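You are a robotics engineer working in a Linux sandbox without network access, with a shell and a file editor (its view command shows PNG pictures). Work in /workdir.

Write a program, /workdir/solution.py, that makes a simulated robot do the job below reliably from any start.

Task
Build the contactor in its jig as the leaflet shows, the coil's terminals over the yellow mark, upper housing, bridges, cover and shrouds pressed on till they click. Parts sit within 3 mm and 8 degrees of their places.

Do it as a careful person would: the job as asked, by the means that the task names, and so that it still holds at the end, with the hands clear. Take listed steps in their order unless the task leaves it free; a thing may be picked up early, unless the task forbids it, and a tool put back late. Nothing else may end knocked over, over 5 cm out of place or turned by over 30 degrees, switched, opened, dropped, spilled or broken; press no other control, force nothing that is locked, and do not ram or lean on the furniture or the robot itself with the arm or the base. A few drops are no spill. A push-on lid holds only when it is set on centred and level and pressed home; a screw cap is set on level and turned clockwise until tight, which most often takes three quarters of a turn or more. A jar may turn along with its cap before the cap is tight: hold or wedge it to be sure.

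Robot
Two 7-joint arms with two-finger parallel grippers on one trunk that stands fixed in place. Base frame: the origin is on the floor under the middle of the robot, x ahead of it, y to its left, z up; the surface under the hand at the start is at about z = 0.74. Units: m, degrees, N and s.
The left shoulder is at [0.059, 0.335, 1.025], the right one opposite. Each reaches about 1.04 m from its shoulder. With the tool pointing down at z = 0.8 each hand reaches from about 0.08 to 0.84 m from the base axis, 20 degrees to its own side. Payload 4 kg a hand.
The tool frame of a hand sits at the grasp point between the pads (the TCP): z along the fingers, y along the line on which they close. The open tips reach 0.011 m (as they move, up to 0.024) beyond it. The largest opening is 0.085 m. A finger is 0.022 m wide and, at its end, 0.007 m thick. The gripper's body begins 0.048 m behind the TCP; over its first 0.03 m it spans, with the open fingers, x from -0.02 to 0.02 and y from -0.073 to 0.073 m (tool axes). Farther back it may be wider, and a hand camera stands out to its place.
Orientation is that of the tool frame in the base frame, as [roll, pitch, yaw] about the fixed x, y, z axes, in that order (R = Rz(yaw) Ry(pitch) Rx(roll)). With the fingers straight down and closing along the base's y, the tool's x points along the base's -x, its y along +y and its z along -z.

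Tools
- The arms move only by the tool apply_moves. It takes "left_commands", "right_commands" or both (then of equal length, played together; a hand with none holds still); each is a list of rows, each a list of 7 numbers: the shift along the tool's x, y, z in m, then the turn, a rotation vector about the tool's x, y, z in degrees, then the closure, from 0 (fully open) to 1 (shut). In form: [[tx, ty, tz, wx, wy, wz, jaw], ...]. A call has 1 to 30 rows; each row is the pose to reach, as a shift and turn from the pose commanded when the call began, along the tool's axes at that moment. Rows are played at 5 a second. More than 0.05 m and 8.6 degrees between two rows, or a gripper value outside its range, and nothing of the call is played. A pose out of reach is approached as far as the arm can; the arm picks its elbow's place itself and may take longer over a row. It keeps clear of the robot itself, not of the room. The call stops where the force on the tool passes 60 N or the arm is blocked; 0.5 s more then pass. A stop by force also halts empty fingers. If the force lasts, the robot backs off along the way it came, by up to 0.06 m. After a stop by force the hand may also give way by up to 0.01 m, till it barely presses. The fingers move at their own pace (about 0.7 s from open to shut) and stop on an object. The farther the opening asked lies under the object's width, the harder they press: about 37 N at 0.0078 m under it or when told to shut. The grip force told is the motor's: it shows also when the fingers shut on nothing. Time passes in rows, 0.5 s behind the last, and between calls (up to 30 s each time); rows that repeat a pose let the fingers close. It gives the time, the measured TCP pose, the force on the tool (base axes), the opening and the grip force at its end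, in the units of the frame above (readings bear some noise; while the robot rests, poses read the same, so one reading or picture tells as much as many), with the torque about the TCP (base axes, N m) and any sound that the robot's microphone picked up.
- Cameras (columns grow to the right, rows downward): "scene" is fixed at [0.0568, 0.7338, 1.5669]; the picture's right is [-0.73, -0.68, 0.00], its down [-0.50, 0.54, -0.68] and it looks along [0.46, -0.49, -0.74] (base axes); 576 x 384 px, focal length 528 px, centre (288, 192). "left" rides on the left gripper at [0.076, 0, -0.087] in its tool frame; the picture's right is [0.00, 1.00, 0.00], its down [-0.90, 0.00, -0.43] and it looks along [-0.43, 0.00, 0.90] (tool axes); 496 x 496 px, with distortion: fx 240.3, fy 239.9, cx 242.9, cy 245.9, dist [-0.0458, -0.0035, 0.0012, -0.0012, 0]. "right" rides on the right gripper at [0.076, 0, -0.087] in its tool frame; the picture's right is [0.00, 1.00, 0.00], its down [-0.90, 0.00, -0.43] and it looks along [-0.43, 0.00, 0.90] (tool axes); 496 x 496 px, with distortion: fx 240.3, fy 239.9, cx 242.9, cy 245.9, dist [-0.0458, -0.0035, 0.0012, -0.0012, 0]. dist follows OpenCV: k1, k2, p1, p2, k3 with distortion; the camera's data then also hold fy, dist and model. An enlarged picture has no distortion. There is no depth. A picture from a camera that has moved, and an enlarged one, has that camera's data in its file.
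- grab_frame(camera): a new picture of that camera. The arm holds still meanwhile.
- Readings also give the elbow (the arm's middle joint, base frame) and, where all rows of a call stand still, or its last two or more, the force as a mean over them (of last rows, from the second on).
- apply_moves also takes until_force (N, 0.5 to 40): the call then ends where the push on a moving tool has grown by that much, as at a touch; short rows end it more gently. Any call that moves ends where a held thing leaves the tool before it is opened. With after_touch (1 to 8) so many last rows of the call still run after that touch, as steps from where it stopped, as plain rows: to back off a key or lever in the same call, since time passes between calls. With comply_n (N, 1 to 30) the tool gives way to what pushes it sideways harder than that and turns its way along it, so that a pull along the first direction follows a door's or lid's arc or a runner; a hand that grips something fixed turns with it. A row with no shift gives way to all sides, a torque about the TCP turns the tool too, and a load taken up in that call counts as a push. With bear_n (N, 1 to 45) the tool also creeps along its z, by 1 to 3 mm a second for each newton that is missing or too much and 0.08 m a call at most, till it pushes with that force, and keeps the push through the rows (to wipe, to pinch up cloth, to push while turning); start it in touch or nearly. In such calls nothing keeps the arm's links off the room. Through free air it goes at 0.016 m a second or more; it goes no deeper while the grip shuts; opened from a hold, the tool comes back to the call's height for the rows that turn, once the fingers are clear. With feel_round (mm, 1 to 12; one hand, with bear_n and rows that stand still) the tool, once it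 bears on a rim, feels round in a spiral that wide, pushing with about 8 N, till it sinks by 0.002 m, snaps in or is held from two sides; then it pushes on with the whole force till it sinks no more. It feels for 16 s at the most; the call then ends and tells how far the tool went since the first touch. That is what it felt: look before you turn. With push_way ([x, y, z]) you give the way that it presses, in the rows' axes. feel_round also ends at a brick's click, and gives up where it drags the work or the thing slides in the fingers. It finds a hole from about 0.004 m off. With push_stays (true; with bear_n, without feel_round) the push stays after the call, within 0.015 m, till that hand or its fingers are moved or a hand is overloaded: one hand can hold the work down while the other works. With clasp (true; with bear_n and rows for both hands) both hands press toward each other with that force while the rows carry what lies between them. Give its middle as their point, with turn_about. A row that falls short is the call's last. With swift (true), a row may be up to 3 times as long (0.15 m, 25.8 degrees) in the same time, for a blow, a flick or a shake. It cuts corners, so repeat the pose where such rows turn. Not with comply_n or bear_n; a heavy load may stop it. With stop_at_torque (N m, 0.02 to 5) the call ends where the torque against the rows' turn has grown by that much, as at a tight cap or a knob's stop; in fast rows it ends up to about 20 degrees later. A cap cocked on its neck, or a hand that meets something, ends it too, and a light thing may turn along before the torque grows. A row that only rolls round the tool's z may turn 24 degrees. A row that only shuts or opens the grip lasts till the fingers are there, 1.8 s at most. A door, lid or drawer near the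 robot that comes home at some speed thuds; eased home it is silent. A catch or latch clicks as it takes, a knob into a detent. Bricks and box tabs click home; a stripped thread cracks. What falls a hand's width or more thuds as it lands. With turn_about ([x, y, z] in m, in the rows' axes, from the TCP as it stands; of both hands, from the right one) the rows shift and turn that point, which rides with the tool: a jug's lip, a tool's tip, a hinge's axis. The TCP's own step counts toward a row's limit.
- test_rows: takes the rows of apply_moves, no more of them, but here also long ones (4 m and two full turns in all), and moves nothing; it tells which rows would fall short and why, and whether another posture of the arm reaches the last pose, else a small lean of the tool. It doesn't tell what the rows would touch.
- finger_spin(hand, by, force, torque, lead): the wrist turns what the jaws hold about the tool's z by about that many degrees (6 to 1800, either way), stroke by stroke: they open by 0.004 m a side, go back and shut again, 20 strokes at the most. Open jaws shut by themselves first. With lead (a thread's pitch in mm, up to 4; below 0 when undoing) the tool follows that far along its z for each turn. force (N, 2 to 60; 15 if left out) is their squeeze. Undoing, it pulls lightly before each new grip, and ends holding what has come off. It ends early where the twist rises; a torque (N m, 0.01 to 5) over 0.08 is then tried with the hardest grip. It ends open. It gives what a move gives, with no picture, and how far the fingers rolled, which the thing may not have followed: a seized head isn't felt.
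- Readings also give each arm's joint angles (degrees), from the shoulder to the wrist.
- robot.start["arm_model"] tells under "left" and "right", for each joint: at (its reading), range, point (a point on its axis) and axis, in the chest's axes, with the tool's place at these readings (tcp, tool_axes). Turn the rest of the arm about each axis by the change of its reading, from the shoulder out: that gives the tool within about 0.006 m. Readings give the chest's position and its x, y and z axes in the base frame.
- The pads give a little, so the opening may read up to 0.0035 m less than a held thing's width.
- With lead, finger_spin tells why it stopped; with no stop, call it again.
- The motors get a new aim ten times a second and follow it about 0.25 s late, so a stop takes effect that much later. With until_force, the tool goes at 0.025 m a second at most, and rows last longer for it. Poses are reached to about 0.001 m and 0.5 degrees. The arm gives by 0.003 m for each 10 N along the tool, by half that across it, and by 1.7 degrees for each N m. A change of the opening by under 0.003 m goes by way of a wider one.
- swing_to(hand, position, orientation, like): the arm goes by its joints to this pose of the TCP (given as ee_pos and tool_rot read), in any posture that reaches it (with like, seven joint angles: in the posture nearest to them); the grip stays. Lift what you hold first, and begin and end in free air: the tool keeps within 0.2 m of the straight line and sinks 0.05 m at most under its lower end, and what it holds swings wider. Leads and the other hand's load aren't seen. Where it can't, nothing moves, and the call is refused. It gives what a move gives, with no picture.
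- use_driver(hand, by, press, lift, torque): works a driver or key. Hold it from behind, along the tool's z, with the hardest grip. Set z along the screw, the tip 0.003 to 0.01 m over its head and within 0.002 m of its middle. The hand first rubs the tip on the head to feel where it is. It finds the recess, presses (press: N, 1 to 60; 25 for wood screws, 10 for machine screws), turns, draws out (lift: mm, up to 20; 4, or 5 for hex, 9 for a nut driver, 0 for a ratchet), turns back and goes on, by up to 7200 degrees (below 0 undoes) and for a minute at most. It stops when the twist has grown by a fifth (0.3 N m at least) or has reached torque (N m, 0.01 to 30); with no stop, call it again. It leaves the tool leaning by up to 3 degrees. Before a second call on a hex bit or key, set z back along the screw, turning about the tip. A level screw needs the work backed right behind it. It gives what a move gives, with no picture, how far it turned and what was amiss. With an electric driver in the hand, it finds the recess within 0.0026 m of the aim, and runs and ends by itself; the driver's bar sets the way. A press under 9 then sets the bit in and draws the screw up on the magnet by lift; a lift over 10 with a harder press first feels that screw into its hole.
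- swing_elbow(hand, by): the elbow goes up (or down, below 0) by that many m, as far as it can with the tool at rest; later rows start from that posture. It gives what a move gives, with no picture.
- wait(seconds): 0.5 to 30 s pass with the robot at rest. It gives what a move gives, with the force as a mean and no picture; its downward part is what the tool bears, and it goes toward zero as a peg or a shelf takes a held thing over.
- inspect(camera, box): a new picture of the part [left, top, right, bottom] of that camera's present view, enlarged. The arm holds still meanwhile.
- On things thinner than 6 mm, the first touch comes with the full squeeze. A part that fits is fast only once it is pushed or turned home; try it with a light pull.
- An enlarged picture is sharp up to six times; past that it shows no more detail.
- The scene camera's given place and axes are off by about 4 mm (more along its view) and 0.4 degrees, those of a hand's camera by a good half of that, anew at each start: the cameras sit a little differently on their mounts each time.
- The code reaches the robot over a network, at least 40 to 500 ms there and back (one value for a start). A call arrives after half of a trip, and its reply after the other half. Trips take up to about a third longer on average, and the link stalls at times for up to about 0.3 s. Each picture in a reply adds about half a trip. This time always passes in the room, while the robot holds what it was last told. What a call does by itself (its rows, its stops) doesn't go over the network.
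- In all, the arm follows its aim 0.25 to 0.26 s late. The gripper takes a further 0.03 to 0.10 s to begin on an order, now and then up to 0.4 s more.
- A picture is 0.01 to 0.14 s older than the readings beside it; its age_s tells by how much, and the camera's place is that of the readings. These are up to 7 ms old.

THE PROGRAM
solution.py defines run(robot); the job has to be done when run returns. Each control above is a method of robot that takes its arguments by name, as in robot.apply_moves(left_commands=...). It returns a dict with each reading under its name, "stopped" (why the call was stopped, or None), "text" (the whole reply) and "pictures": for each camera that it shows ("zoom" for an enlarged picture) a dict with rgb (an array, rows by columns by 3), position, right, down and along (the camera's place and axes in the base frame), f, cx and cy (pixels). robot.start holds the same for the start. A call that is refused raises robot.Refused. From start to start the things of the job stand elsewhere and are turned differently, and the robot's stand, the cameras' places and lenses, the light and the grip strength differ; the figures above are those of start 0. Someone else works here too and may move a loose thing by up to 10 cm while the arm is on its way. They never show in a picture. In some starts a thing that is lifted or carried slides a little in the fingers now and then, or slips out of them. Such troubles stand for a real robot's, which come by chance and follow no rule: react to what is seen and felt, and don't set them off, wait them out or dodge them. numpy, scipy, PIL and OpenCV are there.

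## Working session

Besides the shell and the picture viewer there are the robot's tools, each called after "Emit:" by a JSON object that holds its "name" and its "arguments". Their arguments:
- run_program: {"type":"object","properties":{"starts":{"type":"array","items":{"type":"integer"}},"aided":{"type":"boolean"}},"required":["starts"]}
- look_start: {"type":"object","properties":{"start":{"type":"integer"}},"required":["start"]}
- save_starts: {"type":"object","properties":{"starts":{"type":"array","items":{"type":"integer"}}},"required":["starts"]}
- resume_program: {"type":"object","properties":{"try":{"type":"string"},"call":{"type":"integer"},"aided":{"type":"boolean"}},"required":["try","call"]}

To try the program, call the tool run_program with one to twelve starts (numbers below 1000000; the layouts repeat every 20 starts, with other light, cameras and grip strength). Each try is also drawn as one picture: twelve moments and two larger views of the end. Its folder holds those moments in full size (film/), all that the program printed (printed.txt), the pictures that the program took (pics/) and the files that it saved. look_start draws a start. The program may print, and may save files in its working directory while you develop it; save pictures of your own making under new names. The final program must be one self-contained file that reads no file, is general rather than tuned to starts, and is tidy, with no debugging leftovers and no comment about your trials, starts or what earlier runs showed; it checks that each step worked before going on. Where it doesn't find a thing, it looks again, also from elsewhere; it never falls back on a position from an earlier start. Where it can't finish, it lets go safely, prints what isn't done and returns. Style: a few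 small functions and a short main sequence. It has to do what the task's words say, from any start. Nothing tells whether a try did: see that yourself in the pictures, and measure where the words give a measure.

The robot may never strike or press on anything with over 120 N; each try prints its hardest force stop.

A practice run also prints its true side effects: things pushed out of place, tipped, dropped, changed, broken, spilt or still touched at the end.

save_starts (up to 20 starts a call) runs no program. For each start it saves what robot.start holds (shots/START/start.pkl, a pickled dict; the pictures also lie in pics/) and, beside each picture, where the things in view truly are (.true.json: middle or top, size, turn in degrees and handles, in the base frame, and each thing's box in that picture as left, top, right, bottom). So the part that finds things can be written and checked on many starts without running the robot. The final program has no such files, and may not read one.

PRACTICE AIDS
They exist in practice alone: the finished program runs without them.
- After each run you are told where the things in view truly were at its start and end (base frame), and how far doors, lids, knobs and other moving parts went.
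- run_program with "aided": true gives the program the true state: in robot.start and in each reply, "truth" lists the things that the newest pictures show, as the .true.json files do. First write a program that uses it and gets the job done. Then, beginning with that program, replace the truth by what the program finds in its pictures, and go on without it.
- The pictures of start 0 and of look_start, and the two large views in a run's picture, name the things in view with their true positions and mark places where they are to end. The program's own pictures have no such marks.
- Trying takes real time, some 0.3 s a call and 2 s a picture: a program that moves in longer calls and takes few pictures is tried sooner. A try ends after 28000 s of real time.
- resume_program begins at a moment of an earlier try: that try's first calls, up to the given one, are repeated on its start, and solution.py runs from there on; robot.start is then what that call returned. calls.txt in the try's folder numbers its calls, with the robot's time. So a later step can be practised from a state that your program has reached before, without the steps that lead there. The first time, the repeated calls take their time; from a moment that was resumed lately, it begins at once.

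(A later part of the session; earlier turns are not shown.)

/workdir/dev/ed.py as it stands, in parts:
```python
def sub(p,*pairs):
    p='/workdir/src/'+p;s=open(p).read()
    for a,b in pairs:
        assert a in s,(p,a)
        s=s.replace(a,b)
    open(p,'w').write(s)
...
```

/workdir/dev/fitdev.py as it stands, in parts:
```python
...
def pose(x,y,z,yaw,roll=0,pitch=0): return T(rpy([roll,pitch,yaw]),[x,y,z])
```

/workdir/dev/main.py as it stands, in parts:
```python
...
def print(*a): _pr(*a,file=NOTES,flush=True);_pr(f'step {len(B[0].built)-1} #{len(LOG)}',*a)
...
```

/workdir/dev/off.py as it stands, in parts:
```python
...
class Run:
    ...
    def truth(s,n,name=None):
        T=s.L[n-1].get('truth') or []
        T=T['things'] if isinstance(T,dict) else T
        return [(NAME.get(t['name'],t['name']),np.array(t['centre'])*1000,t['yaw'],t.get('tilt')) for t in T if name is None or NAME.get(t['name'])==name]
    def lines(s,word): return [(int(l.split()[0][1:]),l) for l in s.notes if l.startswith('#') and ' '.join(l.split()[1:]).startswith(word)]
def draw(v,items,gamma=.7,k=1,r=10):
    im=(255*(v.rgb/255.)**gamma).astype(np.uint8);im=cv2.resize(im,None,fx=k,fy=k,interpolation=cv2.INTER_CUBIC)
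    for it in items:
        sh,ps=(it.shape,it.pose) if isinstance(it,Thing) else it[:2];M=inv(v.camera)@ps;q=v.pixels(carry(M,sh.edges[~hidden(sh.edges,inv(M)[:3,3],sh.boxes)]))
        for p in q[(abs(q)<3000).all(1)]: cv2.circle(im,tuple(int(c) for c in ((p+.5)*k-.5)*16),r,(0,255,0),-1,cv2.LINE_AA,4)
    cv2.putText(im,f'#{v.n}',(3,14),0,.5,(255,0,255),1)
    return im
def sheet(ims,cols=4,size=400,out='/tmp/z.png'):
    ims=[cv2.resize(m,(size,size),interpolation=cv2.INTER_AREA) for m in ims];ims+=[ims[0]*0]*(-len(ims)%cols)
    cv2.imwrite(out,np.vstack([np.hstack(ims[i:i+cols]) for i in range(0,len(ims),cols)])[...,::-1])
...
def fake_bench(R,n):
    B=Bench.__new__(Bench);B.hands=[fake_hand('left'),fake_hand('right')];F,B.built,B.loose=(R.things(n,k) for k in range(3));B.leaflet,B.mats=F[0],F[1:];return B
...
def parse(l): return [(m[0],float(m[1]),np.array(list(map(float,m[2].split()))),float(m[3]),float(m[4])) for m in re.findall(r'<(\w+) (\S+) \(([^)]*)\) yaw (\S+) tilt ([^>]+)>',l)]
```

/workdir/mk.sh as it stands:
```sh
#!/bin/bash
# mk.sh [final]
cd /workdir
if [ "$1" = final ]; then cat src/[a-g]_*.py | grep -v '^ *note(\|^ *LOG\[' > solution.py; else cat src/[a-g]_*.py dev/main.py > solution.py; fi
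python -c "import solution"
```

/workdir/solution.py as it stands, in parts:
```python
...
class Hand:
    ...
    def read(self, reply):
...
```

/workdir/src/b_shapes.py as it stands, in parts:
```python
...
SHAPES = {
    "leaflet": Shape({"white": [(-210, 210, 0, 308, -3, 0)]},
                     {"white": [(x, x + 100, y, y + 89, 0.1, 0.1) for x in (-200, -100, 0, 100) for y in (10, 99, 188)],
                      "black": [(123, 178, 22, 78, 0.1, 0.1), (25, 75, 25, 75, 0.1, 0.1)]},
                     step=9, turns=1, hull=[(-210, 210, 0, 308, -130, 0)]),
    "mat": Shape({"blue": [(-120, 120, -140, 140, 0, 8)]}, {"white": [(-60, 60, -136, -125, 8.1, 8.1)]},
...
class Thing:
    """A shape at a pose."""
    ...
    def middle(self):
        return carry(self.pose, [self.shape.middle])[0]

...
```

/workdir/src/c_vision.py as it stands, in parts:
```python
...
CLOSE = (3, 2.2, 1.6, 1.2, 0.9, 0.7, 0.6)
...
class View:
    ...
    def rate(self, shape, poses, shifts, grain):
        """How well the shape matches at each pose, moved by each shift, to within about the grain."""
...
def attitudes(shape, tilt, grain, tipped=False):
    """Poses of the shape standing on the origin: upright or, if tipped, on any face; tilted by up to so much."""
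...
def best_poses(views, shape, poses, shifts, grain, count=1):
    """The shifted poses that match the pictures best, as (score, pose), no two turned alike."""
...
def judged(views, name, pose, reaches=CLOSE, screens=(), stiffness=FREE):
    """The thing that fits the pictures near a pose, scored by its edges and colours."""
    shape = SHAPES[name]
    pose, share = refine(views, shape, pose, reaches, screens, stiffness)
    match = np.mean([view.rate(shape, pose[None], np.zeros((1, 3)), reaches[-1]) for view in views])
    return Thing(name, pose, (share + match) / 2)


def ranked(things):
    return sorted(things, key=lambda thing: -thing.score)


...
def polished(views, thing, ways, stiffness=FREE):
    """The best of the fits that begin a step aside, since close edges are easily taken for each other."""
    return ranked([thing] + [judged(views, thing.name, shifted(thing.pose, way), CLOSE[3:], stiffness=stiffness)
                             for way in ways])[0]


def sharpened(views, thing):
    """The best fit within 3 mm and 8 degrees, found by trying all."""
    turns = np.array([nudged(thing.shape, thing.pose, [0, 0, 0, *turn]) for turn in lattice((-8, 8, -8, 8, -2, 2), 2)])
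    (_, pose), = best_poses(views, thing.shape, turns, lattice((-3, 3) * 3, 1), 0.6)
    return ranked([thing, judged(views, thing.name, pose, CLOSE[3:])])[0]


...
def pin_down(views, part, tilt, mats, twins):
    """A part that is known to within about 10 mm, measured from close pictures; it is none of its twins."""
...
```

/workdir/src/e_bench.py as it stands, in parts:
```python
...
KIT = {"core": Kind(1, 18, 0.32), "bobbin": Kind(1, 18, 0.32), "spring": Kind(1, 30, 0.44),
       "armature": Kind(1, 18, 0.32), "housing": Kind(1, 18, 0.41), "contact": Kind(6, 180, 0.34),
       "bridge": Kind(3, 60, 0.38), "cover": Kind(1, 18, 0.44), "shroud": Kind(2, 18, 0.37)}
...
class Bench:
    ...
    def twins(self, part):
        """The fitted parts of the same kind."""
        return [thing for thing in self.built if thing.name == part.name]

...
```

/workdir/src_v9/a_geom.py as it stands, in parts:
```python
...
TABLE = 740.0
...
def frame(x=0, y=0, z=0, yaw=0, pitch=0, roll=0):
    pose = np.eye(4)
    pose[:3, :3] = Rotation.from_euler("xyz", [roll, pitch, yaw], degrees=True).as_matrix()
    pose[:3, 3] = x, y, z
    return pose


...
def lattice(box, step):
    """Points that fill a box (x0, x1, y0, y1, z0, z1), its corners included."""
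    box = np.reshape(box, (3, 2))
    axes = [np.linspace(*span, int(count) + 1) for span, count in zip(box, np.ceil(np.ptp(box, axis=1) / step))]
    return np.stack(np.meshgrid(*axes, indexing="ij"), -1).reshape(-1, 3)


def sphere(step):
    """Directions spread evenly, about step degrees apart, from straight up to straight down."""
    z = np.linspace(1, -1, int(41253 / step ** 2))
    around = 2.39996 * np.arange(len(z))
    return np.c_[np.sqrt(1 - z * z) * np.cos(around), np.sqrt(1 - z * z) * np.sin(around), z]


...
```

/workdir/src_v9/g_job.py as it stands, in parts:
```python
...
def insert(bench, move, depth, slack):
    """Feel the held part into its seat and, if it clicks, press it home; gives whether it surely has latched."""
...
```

Emit:
{"name": "run_program", "arguments": {"starts": [1,2,3], "aided": true}}

```text
start 1: the program ran to its end; ended at 312 s after 130 calls; force stops 0; side effects: none; picture: runs/037_start1/film.png
truly, at the start (base frame, m): magnet core middle [0.332, -0.007, 0.755], turned -111.0 degrees; blue bobbin middle [0.489, 0.099, 0.761], turned -61.0 degrees; return spring middle [0.353, 0.19, 0.754], turned 161.0 degrees; red armature middle [0.301, 0.326, 0.77], turned -159.0 degrees; fixed contact middle [0.388, -0.117, 0.747], turned -165.0 degrees; fixed contact middle [0.532, -0.383, 0.755], turned 177.0 degrees; fixed contact middle [0.373, -0.034, 0.747], turned 92.0 degrees; fixed contact middle [0.369, 0.055, 0.747], turned 171.0 degrees; fixed contact middle [0.303, -0.113, 0.747], turned 12.0 degrees; fixed contact middle [0.546, -0.135, 0.746], turned -125.0 degrees; upper housing middle [0.542, 0.192, 0.768], turned -92.0 degrees; contact bridge middle [0.312, -0.415, 0.751], turned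 54.0 degrees; contact bridge middle [0.278, -0.31, 0.747], turned -7.0 degrees; contact bridge middle [0.287, -0.364, 0.747], turned 61.0 degrees; arc cover middle [0.75, 0.255, 0.751], turned 152.0 degrees; terminal shroud middle [0.338, -0.166, 0.755], turned 83.0 degrees
truly, at the end (base frame, m): magnet core middle [0.332, -0.007, 0.755], turned -111.0 degrees; blue bobbin middle [0.489, 0.099, 0.761], turned -61.0 degrees; return spring middle [0.353, 0.19, 0.754], turned 161.0 degrees; red armature middle [0.301, 0.326, 0.77], turned -159.0 degrees; fixed contact middle [0.388, -0.117, 0.747], turned -165.0 degrees; fixed contact middle [0.532, -0.383, 0.755], turned 177.0 degrees; fixed contact middle [0.373, -0.034, 0.747], turned 92.0 degrees; fixed contact middle [0.369, 0.055, 0.747], turned 171.0 degrees; fixed contact middle [0.303, -0.113, 0.747], turned 12.0 degrees; fixed contact middle [0.546, -0.135, 0.746], turned -125.0 degrees; upper housing middle [0.542, 0.192, 0.768], turned -92.0 degrees; contact bridge middle [0.312, -0.415, 0.751], turned 54.0 degrees; contact bridge middle [0.278, -0.31, 0.747], turned -7.0 degrees; contact bridge middle [0.287, -0.364, 0.747], turned 61.0 degrees; arc cover middle [0.75, 0.255, 0.751], turned 152.0 degrees; terminal shroud middle [0.338, -0.166, 0.755], turned 83.0 degrees
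step 0 #59 Not fitted: core, bobbin, spring, armature, housing, contact, contact, contact, contact, contact, contact, bridge, bridge, bridge, cover, shroud, shroud

start 2: the program ran to its end; ended at 324 s after 159 calls; force stops 0; side effects: none; picture: runs/037_start2/film.png
truly, at the start (base frame, m): magnet core middle [0.399, 0.102, 0.755], turned 126.0 degrees; blue bobbin middle [0.644, 0.477, 0.756], turned -101.0 degrees; return spring middle [0.48, 0.319, 0.754], turned 61.0 degrees; red armature middle [0.377, 0.302, 0.774], turned 126.0 degrees; fixed contact middle [0.558, 0.198, 0.755], turned 112.0 degrees; fixed contact middle [0.41, -0.025, 0.747], turned -13.0 degrees; fixed contact middle [0.555, -0.271, 0.755], turned 129.0 degrees; fixed contact middle [0.632, -0.221, 0.755], turned -72.0 degrees; fixed contact middle [0.63, 0.076, 0.747], turned 59.0 degrees; fixed contact middle [0.69, -0.263, 0.747], turned 71.0 degrees; upper housing middle [0.634, 0.369, 0.767], turned -94.0 degrees; contact bridge middle [0.359, -0.022, 0.747], turned 118.0 degrees; contact bridge middle [0.412, -0.252, 0.755], turned 123.0 degrees; contact bridge middle [0.429, -0.316, 0.751], turned -42.0 degrees; arc cover middle [0.427, 0.484, 0.755], turned 151.0 degrees; terminal shroud middle [0.534, -0.115, 0.759], turned -32.0 degrees
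truly, at the end (base frame, m): magnet core middle [0.497, 0.403, 0.763], turned 81.0 degrees; blue bobbin middle [0.644, 0.477, 0.756], turned -101.0 degrees; return spring middle [0.48, 0.319, 0.754], turned 61.0 degrees; red armature middle [0.377, 0.302, 0.774], turned 126.0 degrees; fixed contact middle [0.558, 0.198, 0.755], turned 112.0 degrees; fixed contact middle [0.41, -0.025, 0.747], turned -13.0 degrees; fixed contact middle [0.555, -0.271, 0.755], turned 129.0 degrees; fixed contact middle [0.632, -0.221, 0.755], turned -72.0 degrees; fixed contact middle [0.63, 0.076, 0.747], turned 59.0 degrees; fixed contact middle [0.69, -0.263, 0.747], turned 71.0 degrees; upper housing middle [0.634, 0.369, 0.767], turned -94.0 degrees; contact bridge middle [0.359, -0.022, 0.747], turned 118.0 degrees; contact bridge middle [0.412, -0.252, 0.755], turned 123.0 degrees; contact bridge middle [0.429, -0.316, 0.751], turned -42.0 degrees; arc cover middle [0.427, 0.484, 0.755], turned 151.0 degrees; terminal shroud middle [0.534, -0.115, 0.759], turned -32.0 degrees
step 0 #67 Not fitted: core, bobbin, spring, armature, housing, contact, contact, contact, contact, contact, contact, bridge, bridge, bridge, cover, shroud, shroud

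start 3: the program ran to its end; ended at 473 s after 216 calls; force stops 0; side effects: none; picture: runs/037_start3/film.png
truly, at the start (base frame, m): magnet core middle [0.685, -0.063, 0.755], turned 6.0 degrees; blue bobbin middle [0.489, 0.266, 0.764], turned 95.0 degrees; return spring middle [0.471, 0.018, 0.746], turned -81.0 degrees; red armature middle [0.517, 0.098, 0.774], turned -88.0 degrees; fixed contact middle [0.553, -0.189, 0.747], turned -106.0 degrees; fixed contact middle [0.651, -0.54, 0.747], turned -74.0 degrees; fixed contact middle [0.671, -0.222, 0.755], turned -5.0 degrees; fixed contact middle [0.662, -0.431, 0.755], turned -165.0 degrees; fixed contact middle [0.639, -0.365, 0.755], turned -176.0 degrees; fixed contact middle [0.505, -0.539, 0.747], turned -170.0 degrees; upper housing middle [0.628, 0.128, 0.768], turned -67.0 degrees; contact bridge middle [0.531, -0.372, 0.755], turned -14.0 degrees; contact bridge middle [0.374, -0.341, 0.747], turned 11.0 degrees; contact bridge middle [0.684, -0.138, 0.747], turned 12.0 degrees; arc cover middle [0.612, 0.231, 0.759], turned -13.0 degrees; terminal shroud middle [0.439, -0.126, 0.751], turned -59.0 degrees
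truly, at the end (base frame, m): magnet core middle [0.685, -0.063, 0.755], turned 6.0 degrees; blue bobbin middle [0.489, 0.266, 0.764], turned 95.0 degrees; return spring middle [0.473, 0.177, 0.754], turned 67.0 degrees; red armature middle [0.517, 0.098, 0.774], turned -88.0 degrees; fixed contact middle [0.553, -0.189, 0.747], turned -106.0 degrees; fixed contact middle [0.651, -0.54, 0.747], turned -74.0 degrees; fixed contact middle [0.671, -0.222, 0.755], turned -5.0 degrees; fixed contact middle [0.662, -0.431, 0.755], turned -165.0 degrees; fixed contact middle [0.639, -0.365, 0.755], turned -176.0 degrees; fixed contact middle [0.505, -0.539, 0.747], turned -170.0 degrees; upper housing middle [0.628, 0.128, 0.768], turned -67.0 degrees; contact bridge middle [0.531, -0.372, 0.755], turned -14.0 degrees; contact bridge middle [0.374, -0.341, 0.747], turned 11.0 degrees; contact bridge middle [0.684, -0.138, 0.747], turned 12.0 degrees; arc cover middle [0.601, 0.253, 0.759], turned 139.0 degrees; terminal shroud middle [0.439, -0.126, 0.751], turned -59.0 degrees
step 0 #83 Not fitted: core, bobbin, spring, armature, housing, contact, contact, contact, contact, contact, contact, bridge, bridge, bridge, cover, shroud, shroud
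```

```bash
cd /workdir; for r in runs/037*; do echo $r; grep -v '   step\|swung\|FELL\|host\|flat\|yellow\|last look' $r/notes.txt | cut -c1-200 | tail -n +2; done
```

```text
runs/037_start1
#36 ===  bridge
#38 close <bridge 0.72 (278.3 -310.5 746.5) yaw -7.1 tilt 0.9> <bridge 0.60 (278.2 -311.0 746.6) yaw 172.4 tilt 0.0>
#40 close <bridge 0.60 (278.2 -311.0 746.6) yaw 172.4 tilt 0.0> <bridge 0.65 (277.9 -310.6 746.6) yaw 172.8 tilt 0.0>
#40 lay bridge False
#40 FORGET <bridge 0.65 (277.9 -310.6 746.6) yaw 172.8 tilt 0.0>
#41 search bridge [ 307.9 -335.6  746.6] 1 49
#43 close <bridge 0.75 (279.2 -310.4 752.8) yaw 174.2 tilt 0.6> <bridge 0.68 (278.1 -310.7 746.6) yaw -7.2 tilt 0.0>
#43 REFOUND <bridge 0.68 (278.1 -310.7 746.6) yaw -7.2 tilt 0.0>
#45 close <bridge 0.68 (278.1 -310.7 746.6) yaw -7.2 tilt 0.0> <bridge 0.69 (278.4 -310.5 746.6) yaw -6.6 tilt 0.0>
#45 lay bridge False
#45 FORGET <bridge 0.69 (278.4 -310.5 746.6) yaw -6.6 tilt 0.0>
#46 search bridge [ 308.4 -335.5  746.6] 1 49
#48 close <bridge 0.72 (278.7 -310.2 752.6) yaw 174.4 tilt 0.3> <bridge 0.67 (278.3 -310.7 746.6) yaw -6.6 tilt 0.0>
#48 REFOUND <bridge 0.67 (278.3 -310.7 746.6) yaw -6.6 tilt 0.0>
#50 close <bridge 0.67 (278.3 -310.7 746.6) yaw -6.6 tilt 0.0> <bridge 0.61 (278.6 -310.6 746.6) yaw -6.6 tilt 0.0>
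#50 STANDS <bridge 0.61 (278.6 -310.6 746.6) yaw -6.6 tilt 0.0>
#50 ===  shroud
#52 close <shroud 0.58 (599.2 -37.9 751.9) yaw -179.6 tilt 6.6> <shroud 0.60 (598.3 -37.2 751.3) yaw -178.8 tilt 0.0>
#54 close <shroud 0.60 (598.3 -37.2 751.3) yaw -178.8 tilt 0.0> <shroud 0.54 (598.3 -37.5 751.3) yaw -178.6 tilt 0.0>
#54 lay shroud False
#54 FORGET <shroud 0.54 (598.3 -37.5 751.3) yaw -178.6 tilt 0.0>
#55 search shroud [628.3 -62.5 751.3] 1 27
#57 close <shroud 0.75 (597.1 -36.9 748.7) yaw -178.9 tilt 4.9> <shroud 0.54 (598.3 -37.7 751.3) yaw -178.7 tilt 0.0>
#57 REFOUND <shroud 0.54 (598.3 -37.7 751.3) yaw -178.7 tilt 0.0>
#59 close <shroud 0.54 (598.3 -37.7 751.3) yaw -178.7 tilt 0.0> <shroud 0.57 (598.1 -37.3 751.4) yaw -178.8 tilt 0.0>
#59 STANDS <shroud 0.57 (598.1 -37.3 751.4) yaw -178.8 tilt 0.0>
Not fitted: core, bobbin, spring, armature, housing, contact, contact, contact, contact, contact, contact, bridge, bridge, bridge, cover, shroud, shroud
#59 real 387.50 cpu 101.21 MB 577
runs/037_start2
#36 ===  housing
#38 close <housing 0.58 (635.5 369.6 768.3) yaw 85.3 tilt 11.2> <housing 0.59 (634.1 369.4 767.5) yaw 86.0 tilt 14.3>
#40 close <housing 0.59 (634.1 369.4 767.5) yaw 86.0 tilt 14.3> <housing 0.62 (633.9 369.3 766.7) yaw 86.0 tilt 14.1>
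#40 lay housing False
#40 FORGET <housing 0.62 (633.9 369.3 766.7) yaw 86.0 tilt 14.1>
#41 search housing [663.9 344.3 766.7] 1 41
#43 close <housing 0.57 (640.2 367.5 772.3) yaw -96.5 tilt 8.8> <housing 0.53 (635.2 368.9 766.2) yaw 86.2 tilt 10.3>
#43 REFOUND <housing 0.53 (635.2 368.9 766.2) yaw 86.2 tilt 10.3>
#45 close <housing 0.53 (635.2 368.9 766.2) yaw 86.2 tilt 10.3> <housing 0.61 (634.1 369.0 766.7) yaw 86.0 tilt 14.0>
#45 lay housing False
#45 FORGET <housing 0.61 (634.1 369.0 766.7) yaw 86.0 tilt 14.0>
#46 search housing [664.1 344.  766.7] 1 41
#48 close <housing 0.68 (634.3 369.0 768.1) yaw 86.3 tilt 14.0> <housing 0.48 (634.7 369.1 763.8) yaw -93.8 tilt 6.8>
#48 REFOUND <housing 0.48 (634.7 369.1 763.8) yaw -93.8 tilt 6.8>
#50 close <housing 0.48 (634.7 369.1 763.8) yaw -93.8 tilt 6.8> <housing 0.50 (634.8 369.3 764.0) yaw -93.6 tilt 7.7>
#50 STANDS <housing 0.50 (634.8 369.3 764.0) yaw -93.6 tilt 7.7>
#50 ===  core
#52 close <core 0.58 (400.0 103.0 756.2) yaw 125.5 tilt 1.7> <core 0.49 (399.2 101.9 754.7) yaw -53.8 tilt 0.0>
#54 close <core 0.49 (399.2 101.9 754.7) yaw -53.8 tilt 0.0> <core 0.48 (399.1 102.1 754.7) yaw -53.9 tilt 0.0>
#54 lay core True
#55 picked 14.20 13.40 [-0.5 -0.8 -0.6] [0.1 0.1 0.5 0.  0.1 0.3]
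#56 set down [-0.7  0.4  0.6 -0.3 -0.3  0.1] [-0.4 -0.7  0.5]
#58 close <core 1.00 (497.6 251.7 774.6) yaw 71.9 tilt 89.7> <core 0.44 (497.9 252.4 773.8) yaw 151.5 tilt 90.0>
#58 FORGET <core 0.44 (497.9 252.4 773.8) yaw 151.5 tilt 90.0>
#59 search core [527.9 227.4 773.8] 1 47
#61 close <core 0.65 (496.1 256.3 773.0) yaw -60.9 tilt 95.4> <core 0.44 (497.3 252.5 773.8) yaw 36.7 tilt 90.0>
#61 REFOUND <core 0.44 (497.3 252.5 773.8) yaw 36.7 tilt 90.0>
#63 close <core 0.44 (497.3 252.5 773.8) yaw 36.7 tilt 90.0> <core 0.43 (497.4 252.7 773.8) yaw -70.2 tilt 90.0>
#63 stand True
#64 picked 14.30 13.40 [-0.4  1.1 -0.1] [-0.2  0.3  0.   0.1  0.1 -0.2]
#65 set down [ 0.5 -0.9 -0.   0.1 -0.1  0.4] [-0.2 -0.9  0.7]
#67 close <core 1.00 (497.7 406.4 770.8) yaw -99.6 tilt 20.1> <core 0.42 (497.2 402.8 762.7) yaw -99.9 tilt 0.0>
#67 STANDS <core 0.42 (497.2 402.8 762.7) yaw -99.9 tilt 0.0>
Not fitted: core, bobbin, spring, armature, housing, contact, contact, contact, contact, contact, contact, bridge, bridge, bridge, cover, shroud, shroud
#67 real 452.37 cpu 133.35 MB 520
runs/037_start3
#36 ===  spring
#38 close <spring 0.66 (471.5 16.5 746.0) yaw 27.1 tilt 0.5> <spring 0.58 (471.3 17.5 746.0) yaw 25.6 tilt 0.0>
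#40 close <spring 0.58 (471.3 17.5 746.0) yaw 25.6 tilt 0.0> <spring 0.57 (471.6 18.2 746.0) yaw 27.8 tilt 0.0>
#40 lay spring True
#41 picked 24.90 24.80 [-1.2  0.   0.5] [-0.3 -0.2 -0.4  0.2 -0.2  0.1]
#42 set down [ 0.2  1.1  0.6 -0.3 -0.1  0.2] [ 0.1  0.2 -0.5]
#44 close <spring 1.00 (473.7 177.7 760.2) yaw 18.1 tilt 89.9> <spring 0.59 (477.9 182.2 760.4) yaw 139.9 tilt 90.0>
#44 FORGET <spring 0.59 (477.9 182.2 760.4) yaw 139.9 tilt 90.0>
#45 search spring [507.9 157.2 760.4] 1 49
#47 close <spring 0.68 (477.4 184.4 760.5) yaw -33.3 tilt 104.9> <spring 0.56 (478.0 183.2 760.4) yaw -49.8 tilt 90.0>
#47 REFOUND <spring 0.56 (478.0 183.2 760.4) yaw -49.8 tilt 90.0>
#49 close <spring 0.56 (478.0 183.2 760.4) yaw -49.8 tilt 90.0> <spring 0.59 (478.3 182.8 760.4) yaw -42.3 tilt 90.0>
#49 stand True
#50 picked 24.40 24.80 [-0.1 -0.3 -0.4] [ 0.1 -0.3  0.3 -0.3 -0.3 -0.1]
#51 set down [ 0.3 -0.6 -0.1 -0.3 -0.3  0.1] [0.4 0.4 0.3]
#53 close <spring 1.00 (472.8 175.4 757.9) yaw 80.1 tilt 20.3> <spring 0.63 (472.9 177.0 754.0) yaw 24.0 tilt 0.0>
#53 STANDS <spring 0.63 (472.9 177.0 754.0) yaw 24.0 tilt 0.0>
#53 ===  cover
#55 close <cover 0.63 (612.3 230.8 758.5) yaw -12.7 tilt 2.2> <cover 0.63 (612.0 231.3 758.9) yaw 167.1 tilt 0.0>
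#57 close <cover 0.63 (612.0 231.3 758.9) yaw 167.1 tilt 0.0> <cover 0.61 (612.2 231.1 758.9) yaw 166.9 tilt 0.0>
#57 lay cover True
#58 picked 52.90 52.60 [-0.7  0.   0.9] [ 0.1 -0.1  0.1 -0.2 -0.1 -0.2]
#59 set down [-0.1  0.   0.1  0.2 -0.1 -0.1] [-0.1  0.1  0.7]
#61 close <cover 1.00 (600.9 252.0 775.8) yaw 159.9 tilt 90.2> <cover 0.60 (600.8 252.0 775.8) yaw 159.2 tilt 90.0>
#61 FORGET <cover 0.60 (600.8 252.0 775.8) yaw 159.2 tilt 90.0>
#62 search cover [630.8 227.  775.8] 1 49
#64 close <cover 0.71 (598.4 250.7 762.5) yaw 76.8 tilt 92.9> <cover 0.59 (600.8 252.1 775.8) yaw 159.0 tilt 90.0>
#64 REFOUND <cover 0.59 (600.8 252.1 775.8) yaw 159.0 tilt 90.0>
#66 close <cover 0.59 (600.8 252.1 775.8) yaw 159.0 tilt 90.0> <cover 0.55 (600.8 251.6 775.8) yaw 159.9 tilt 90.0>
#66 lay cover True
#67 picked 53.20 52.60 [-0.1 -0.1 -1. ] [-0.3 -0.2 -0.4  0.1  0.2 -0.1]
#68 set down [ 0.  -0.1 -1.2 -0.1 -0.4  0.2] [-0.7  0.4  0.7]
#70 close <cover 1.00 (600.8 252.0 760.2) yaw 169.8 tilt 179.6> <cover 0.60 (600.9 252.0 758.9) yaw -10.2 tilt 180.0>
#70 FORGET <cover 0.60 (600.9 252.0 758.9) yaw -10.2 tilt 180.0>
#71 search cover [630.9 227.  758.9] 1 49
#73 close <cover 0.66 (599.8 252.9 751.9) yaw -10.1 tilt 176.9> <cover 0.60 (600.4 251.9 758.9) yaw 169.9 tilt 180.0>
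#73 REFOUND <cover 0.60 (600.4 251.9 758.9) yaw 169.9 tilt 180.0>
#75 close <cover 0.60 (600.4 251.9 758.9) yaw 169.9 tilt 180.0> <cover 0.59 (601.0 252.2 758.9) yaw 169.7 tilt 180.0>
#75 stand True
#76 picked 52.70 52.60 [ 0.5 -0.9  0. ] [-0.   0.4  0.5  0.1 -0.   0.1]
#77 set down [-0.7 -0.3 -0.5  0.2 -0.1 -0.2] [ 0.3 -0.3  1.1]
#79 close <cover 1.00 (601.2 252.8 777.7) yaw -159.9 tilt 99.8> <cover 0.56 (599.2 259.3 775.8) yaw 18.8 tilt 90.0>
#79 stand True
#80 picked 53.40 52.60 [ 0.3 -0.2 -0.6] [ 0.2 -0.   0.1 -0.1  0.1  0. ]
#81 set down [ 0.4 -0.8 -0.3 -0.2 -0.1 -0. ] [ 0.2  0.6 -0.1]
#83 close <cover 1.00 (603.3 255.6 767.1) yaw 140.0 tilt 19.8> <cover 0.65 (600.9 253.1 758.9) yaw 139.4 tilt 0.0>
#83 STANDS <cover 0.65 (600.9 253.1 758.9) yaw 139.4 tilt 0.0>
Not fitted: core, bobbin, spring, armature, housing, contact, contact, contact, contact, contact, contact, bridge, bridge, bridge, cover, shroud, shroud
#83 real 592.54 cpu 133.23 MB 424
```

```bash
cd /workdir; cat > /tmp/t10.py <<'E'
import sys;sys.path.insert(0,'/workdir/dev')
from off import *
import off
R=Run('037_start2');B=fake_bench(R,40);print(R.truth(40,'housing'))
ims=[]
for n in (38,40,43,45,48,50):
    V=[R[n-1],R[n]];L=[l for k,l in R.lines('close <housing') if k==n][0];q=parse(L)[0];S=SHAPES['housing']
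    part=Thing('housing',frame(*q[2]-S.middle,q[3]),0,n>40)
    grain=max(1,S.radius/30);low,high=TABLE-1,TABLE+9+8*part.tipped
    turns=frame(*part.middle[:2],(low+high)/2)@attitudes(S,18,grain,part.tipped);shifts=lattice((-11,11,-11,11,(low-high)/2,(high-low)/2),2*grain)
    st=best_poses(V,S,turns,shifts,grain,6);J=ranked(judged(V,'housing',p) for _,p in st);s1=sharpened(V,J[0]);s2=sharpened(V,s1);p=polished(V,s1,1.5*sphere(60))
    print(n,'start',Thing('housing',st[0][1],st[0][0]),'\n   judged',J[0],'sharp',s1,'again',s2,'pol',p)
    if n==45: good=p
    if n in (48,50): print('   from good',judged(V,'housing',good.pose),[v.rate(S,np.array([good.pose,p.pose]),np.zeros((1,3)),.6).ravel() for v in V]);ims+=[draw(v,[t],k=2,r=14) for t in (p,good) for v in V]
sheet(ims,4,390)
E
time python /tmp/t10.py
```

```text
[('housing', array([634., 369., 767.]), -94.0, 14)]
38 start <housing 0.45 (635.5 369.6 767.8) yaw 86.5 tilt 12.5> 
   judged <housing 0.59 (634.1 369.4 767.3) yaw 86.0 tilt 14.2> sharp <housing 0.59 (634.1 369.4 767.3) yaw 86.0 tilt 14.2> again <housing 0.59 (634.1 369.4 767.3) yaw 86.0 tilt 14.2> pol <housing 0.59 (634.1 369.4 767.3) yaw 86.0 tilt 14.2>
40 start <housing 0.45 (634.1 369.4 767.8) yaw 86.5 tilt 12.5> 
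   judged <housing 0.62 (633.9 369.3 766.7) yaw 86.0 tilt 14.1> sharp <housing 0.62 (633.9 369.3 766.7) yaw 86.0 tilt 14.1> again <housing 0.62 (633.9 369.3 766.7) yaw 86.0 tilt 14.1> pol <housing 0.62 (633.9 369.3 766.7) yaw 86.0 tilt 14.1>
43 start <housing 0.43 (636.5 367.5 766.8) yaw 84.7 tilt 0.0> 
   judged <housing 0.43 (636.4 368.9 766.9) yaw 85.3 tilt 2.3> sharp <housing 0.53 (634.4 369.2 766.1) yaw 85.3 tilt 11.6> again <housing 0.60 (634.3 369.0 766.2) yaw 86.0 tilt 13.6> pol <housing 0.57 (634.1 369.2 766.9) yaw 86.0 tilt 13.3>
45 start <housing 0.43 (635.2 368.9 765.0) yaw 86.7 tilt 6.5> 
   judged <housing 0.52 (634.3 368.9 764.6) yaw 86.3 tilt 8.6> sharp <housing 0.59 (634.1 369.1 766.9) yaw 86.1 tilt 13.8> again <housing 0.60 (634.2 369.1 766.7) yaw 86.1 tilt 13.9> pol <housing 0.61 (634.1 369.0 766.7) yaw 86.0 tilt 14.0>
48 start <housing 0.43 (638.0 369.0 763.2) yaw 89.1 tilt 0.0> 
   judged <housing 0.43 (637.8 369.2 763.7) yaw -93.3 tilt 3.1> sharp <housing 0.48 (634.7 369.2 765.8) yaw -93.6 tilt 6.2> again <housing 0.59 (634.2 369.3 766.3) yaw -93.9 tilt 13.4> pol <housing 0.48 (634.7 369.1 763.8) yaw -93.8 tilt 6.8>
   from good <housing 0.61 (634.1 369.3 766.5) yaw 86.0 tilt 13.9> [array([0.45, 0.33]), array([0.54, 0.5 ])]
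50 start <housing 0.43 (638.4 369.1 766.8) yaw 84.7 tilt 0.0> 
   judged <housing 0.43 (638.2 369.1 763.8) yaw -93.3 tilt 2.6> sharp <housing 0.48 (634.8 369.3 765.6) yaw -93.5 tilt 7.1> again <housing 0.58 (634.4 369.4 766.4) yaw -93.8 tilt 12.7> pol <housing 0.50 (634.7 369.3 764.0) yaw -93.6 tilt 7.6>
   from good <housing 0.61 (634.3 369.5 766.8) yaw 86.0 tilt 14.0> [array([0.45, 0.38]), array([0.54, 0.51])]
real	0m22.844s
user	0m23.636s
sys	0m0.148s
```

View /tmp/z.png

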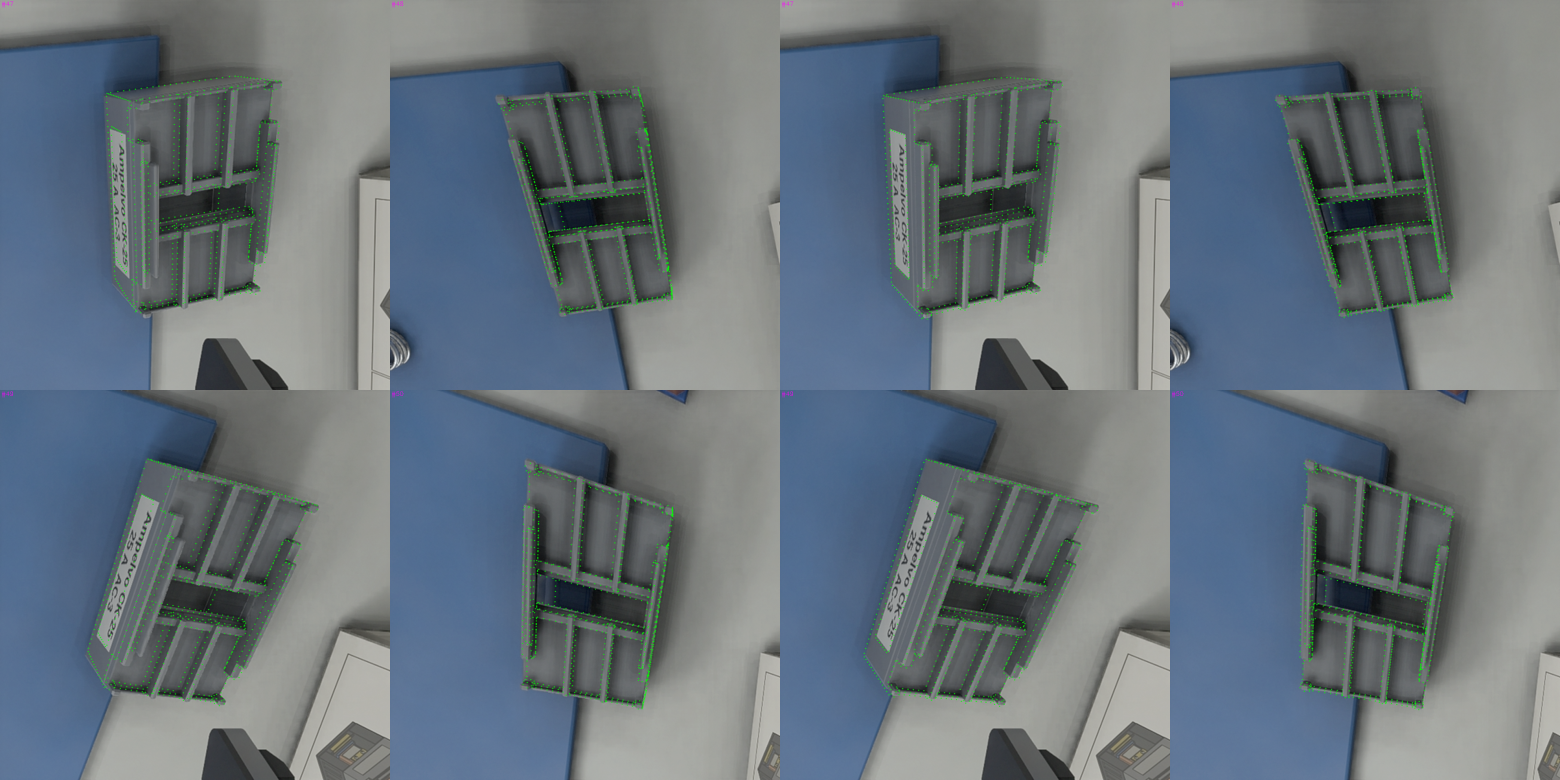

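```bash
cd /workdir; python - <<'E'
import sys; sys.path.insert(0,'dev')
from ed import sub
sub('c_vision.py',('''    """The best fit within 3 mm and 8 degrees, found by trying all."""''','''    """The best fit within 3 mm and 8 degrees, found by trying all; and on from there while it gets clearly better."""'''),
('''    return ranked([thing, judged(views, thing.name, pose, CLOSE[3:])])[0]
''','''    best = ranked([thing, judged(views, thing.name, pose, CLOSE[3:])])[0]
    return sharpened(views, best) if best.score > thing.score + 0.02 else best
'''))
E
cat > /tmp/t11.py <<'E'
import sys,os;sys.path.insert(0,'/workdir/dev')
from off import *
from multiprocessing import Pool
cv2.setNumThreads(1)
def job(run):
    R=Run(run);out=[];same=0
    for n,l in R.lines('close <'):
        q,o=parse(l);V=[R[n-1],R[n]];B=fake_bench(R,n);S=SHAPES[q[0]]
        tipped=bool(R.lines('search '+q[0])) and any(0<n-k<32 for k,_ in R.lines('search '+q[0])) or (q[1]==1 and q[4]>10)
        part=Thing(q[0],frame(*q[2]-S.middle,q[3]),0,tipped)
        if q[2][2]<790: part.pose[2,3]=min(part.pose[2,3],TABLE+10)
        s=pin_down(V,part,KIT[q[0]].tilt,B.mats,B.twins(part))
        lim=KIT[q[0]].score
        if (s.score>lim)==(o[1]>lim) and (s.score<lim or (norm(s.middle-o[2])<.8 and abs(s.tilt-o[4])<2.5)): same+=1
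        else: out.append(f'  #{n} was {o[1]} {o[2]} {o[3]} tilt {o[4]} now {s} {[t[1:] for t in R.truth(n,q[0]) if norm(t[1]-s.middle)<9]}')
    return f'{run} same {same}\n'+'\n'.join(out)
with Pool(2) as Q:
    for x in Q.imap(job,[os.path.basename(r) for r in sys.argv[1:]]): print(x,flush=True)
E
time python /tmp/t11.py runs/033_start2{01,04,07,16,17,18} runs/037_start2 runs/032_start{5,9,10}
```

```text
033_start201 same 17
  #110 was 0.52 [ 303.2 -113.   747.2] -167.3 tilt 0.0 now <contact 0.31 (303.3 -112.0 747.2) yaw -173.0 tilt 180.0> []
  #124 was 0.54 [ 278.2 -310.5  746.6] -7.1 tilt 0.0 now <bridge 0.64 (278.7 -310.4 747.7) yaw -7.2 tilt 0.9> []
033_start204 same 18
  #84 was 0.57 [698.1 128.3 747.2] -168.8 tilt 0.0 now <contact 0.15 (693.0 127.7 750.0) yaw -142.9 tilt 105.8> []
033_start207 same 16
  #96 was 0.54 [589.6 210.  755.2] 161.0 tilt 0.0 now <contact 0.30 (589.6 210.0 753.9) yaw 163.3 tilt 90.0> []
  #103 was 0.47 [ 716.2 -202.9  755.2] -143.9 tilt 0.0 now <contact 0.23 (715.9 -202.6 753.9) yaw -149.4 tilt 90.0> []
  #110 was 0.47 [ 786.2 -259.4  747.2] 148.0 tilt 0.0 now <contact 0.28 (785.8 -260.0 745.9) yaw 150.4 tilt 90.0> []
033_start216 same 24
  #149 was 0.54 [ 484.1 -314.5  755.2] 178.5 tilt 0.0 now <contact 0.33 (483.7 -314.5 755.2) yaw 178.6 tilt 180.0> []
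033_start217 same 23
  #76 was 0.46 [618.7 309.2 773.6] -81.4 tilt 90.0 now <armature 0.44 (618.9 308.3 773.6) yaw 118.4 tilt 90.0> []
  #108 was 0.51 [ 497.3 -136.3  747.2] 154.3 tilt 0.0 now <contact 0.18 (500.2 -138.1 756.9) yaw 173.5 tilt 114.9> []
033_start218 same 18

037_start2 same 9
  #43 was 0.53 [635.2 368.9 766.2] 86.2 tilt 10.3 now <housing 0.62 (634.2 369.0 766.3) yaw 86.0 tilt 14.0> [(array([634., 369., 767.]), -94.0, 14)]
  #48 was 0.48 [634.7 369.1 763.8] -93.8 tilt 6.8 now <housing 0.60 (634.2 369.3 766.4) yaw -94.0 tilt 13.6> [(array([634., 369., 767.]), -94.0, 14)]
  #50 was 0.5 [634.8 369.3 764. ] -93.6 tilt 7.7 now <housing 0.62 (634.3 369.5 766.8) yaw -94.0 tilt 14.0> [(array([634., 369., 767.]), -94.0, 14)]
032_start5 same 20
  #104 was 0.49 [419.4  78.1 747.2] 176.6 tilt 0.0 now <contact 0.23 (420.5 78.0 745.0) yaw 179.7 tilt 143.8> [(array([420.,  78., 747.]), -3.0, 0)]
  #111 was 0.56 [ 704.5 -196.4  748.6] -157.2 tilt 126.4 now <contact 0.55 (703.8 -196.3 748.4) yaw -157.2 tilt 118.3> [(array([ 704., -196.,  749.]), 22.0, 123)]
  #131 was 0.55 [ 705.9 -201.9  749.7] -153.3 tilt 92.9 now <contact 0.57 (706.1 -202.1 749.9) yaw -153.2 tilt 89.1> [(array([ 706., -202.,  750.]), 26.0, 90)]
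  #135 was 0.58 [ 515.1 -225.9  755.2] -120.8 tilt 0.0 now <contact 0.35 (515.2 -226.3 755.2) yaw -119.2 tilt 180.0> [(array([ 515., -226.,  755.]), 60.0, 0)]
032_start9 same 20

032_start10 same 19

real	4m15.605s
user	7m48.192s
sys	0m10.104s
```

```bash
cd /workdir; python - <<'E'
s=open('/tmp/t11.py').read()
s=s.replace("part=Thing(q[0],frame(*q[2]-S.middle,q[3]),0,tipped)","part=Thing(q[0],frame(*q[2],q[3])@frame(*-S.middle),0,tipped)\n        if q[0]!='contact' or abs(q[3])<100: continue")
open('/tmp/t11.py','w').write(s)
E
time python /tmp/t11.py runs/033_start2{01,04,07,16,17} runs/032_start5; ./mk.sh final; python dev/unused.py; awk 'length>120' solution.py; grep -c "" solution.py; grep -n "note(\|LOG\|CLOCK" solution.py
```

```text
033_start201 same 2

033_start204 same 2

033_start207 same 3

033_start216 same 4

033_start217 same 6

032_start5 same 7

unused defs ['run', '__init__', '__init__', '__init__', '__init__', '__init__', '__init__', '__init__']
unused attrs set()
undefined x top
undefined y top
undefined z top
undefined radius top
long fit 23
1545
real	0m43.221s
user	1m12.808s
sys	0m2.556s
```

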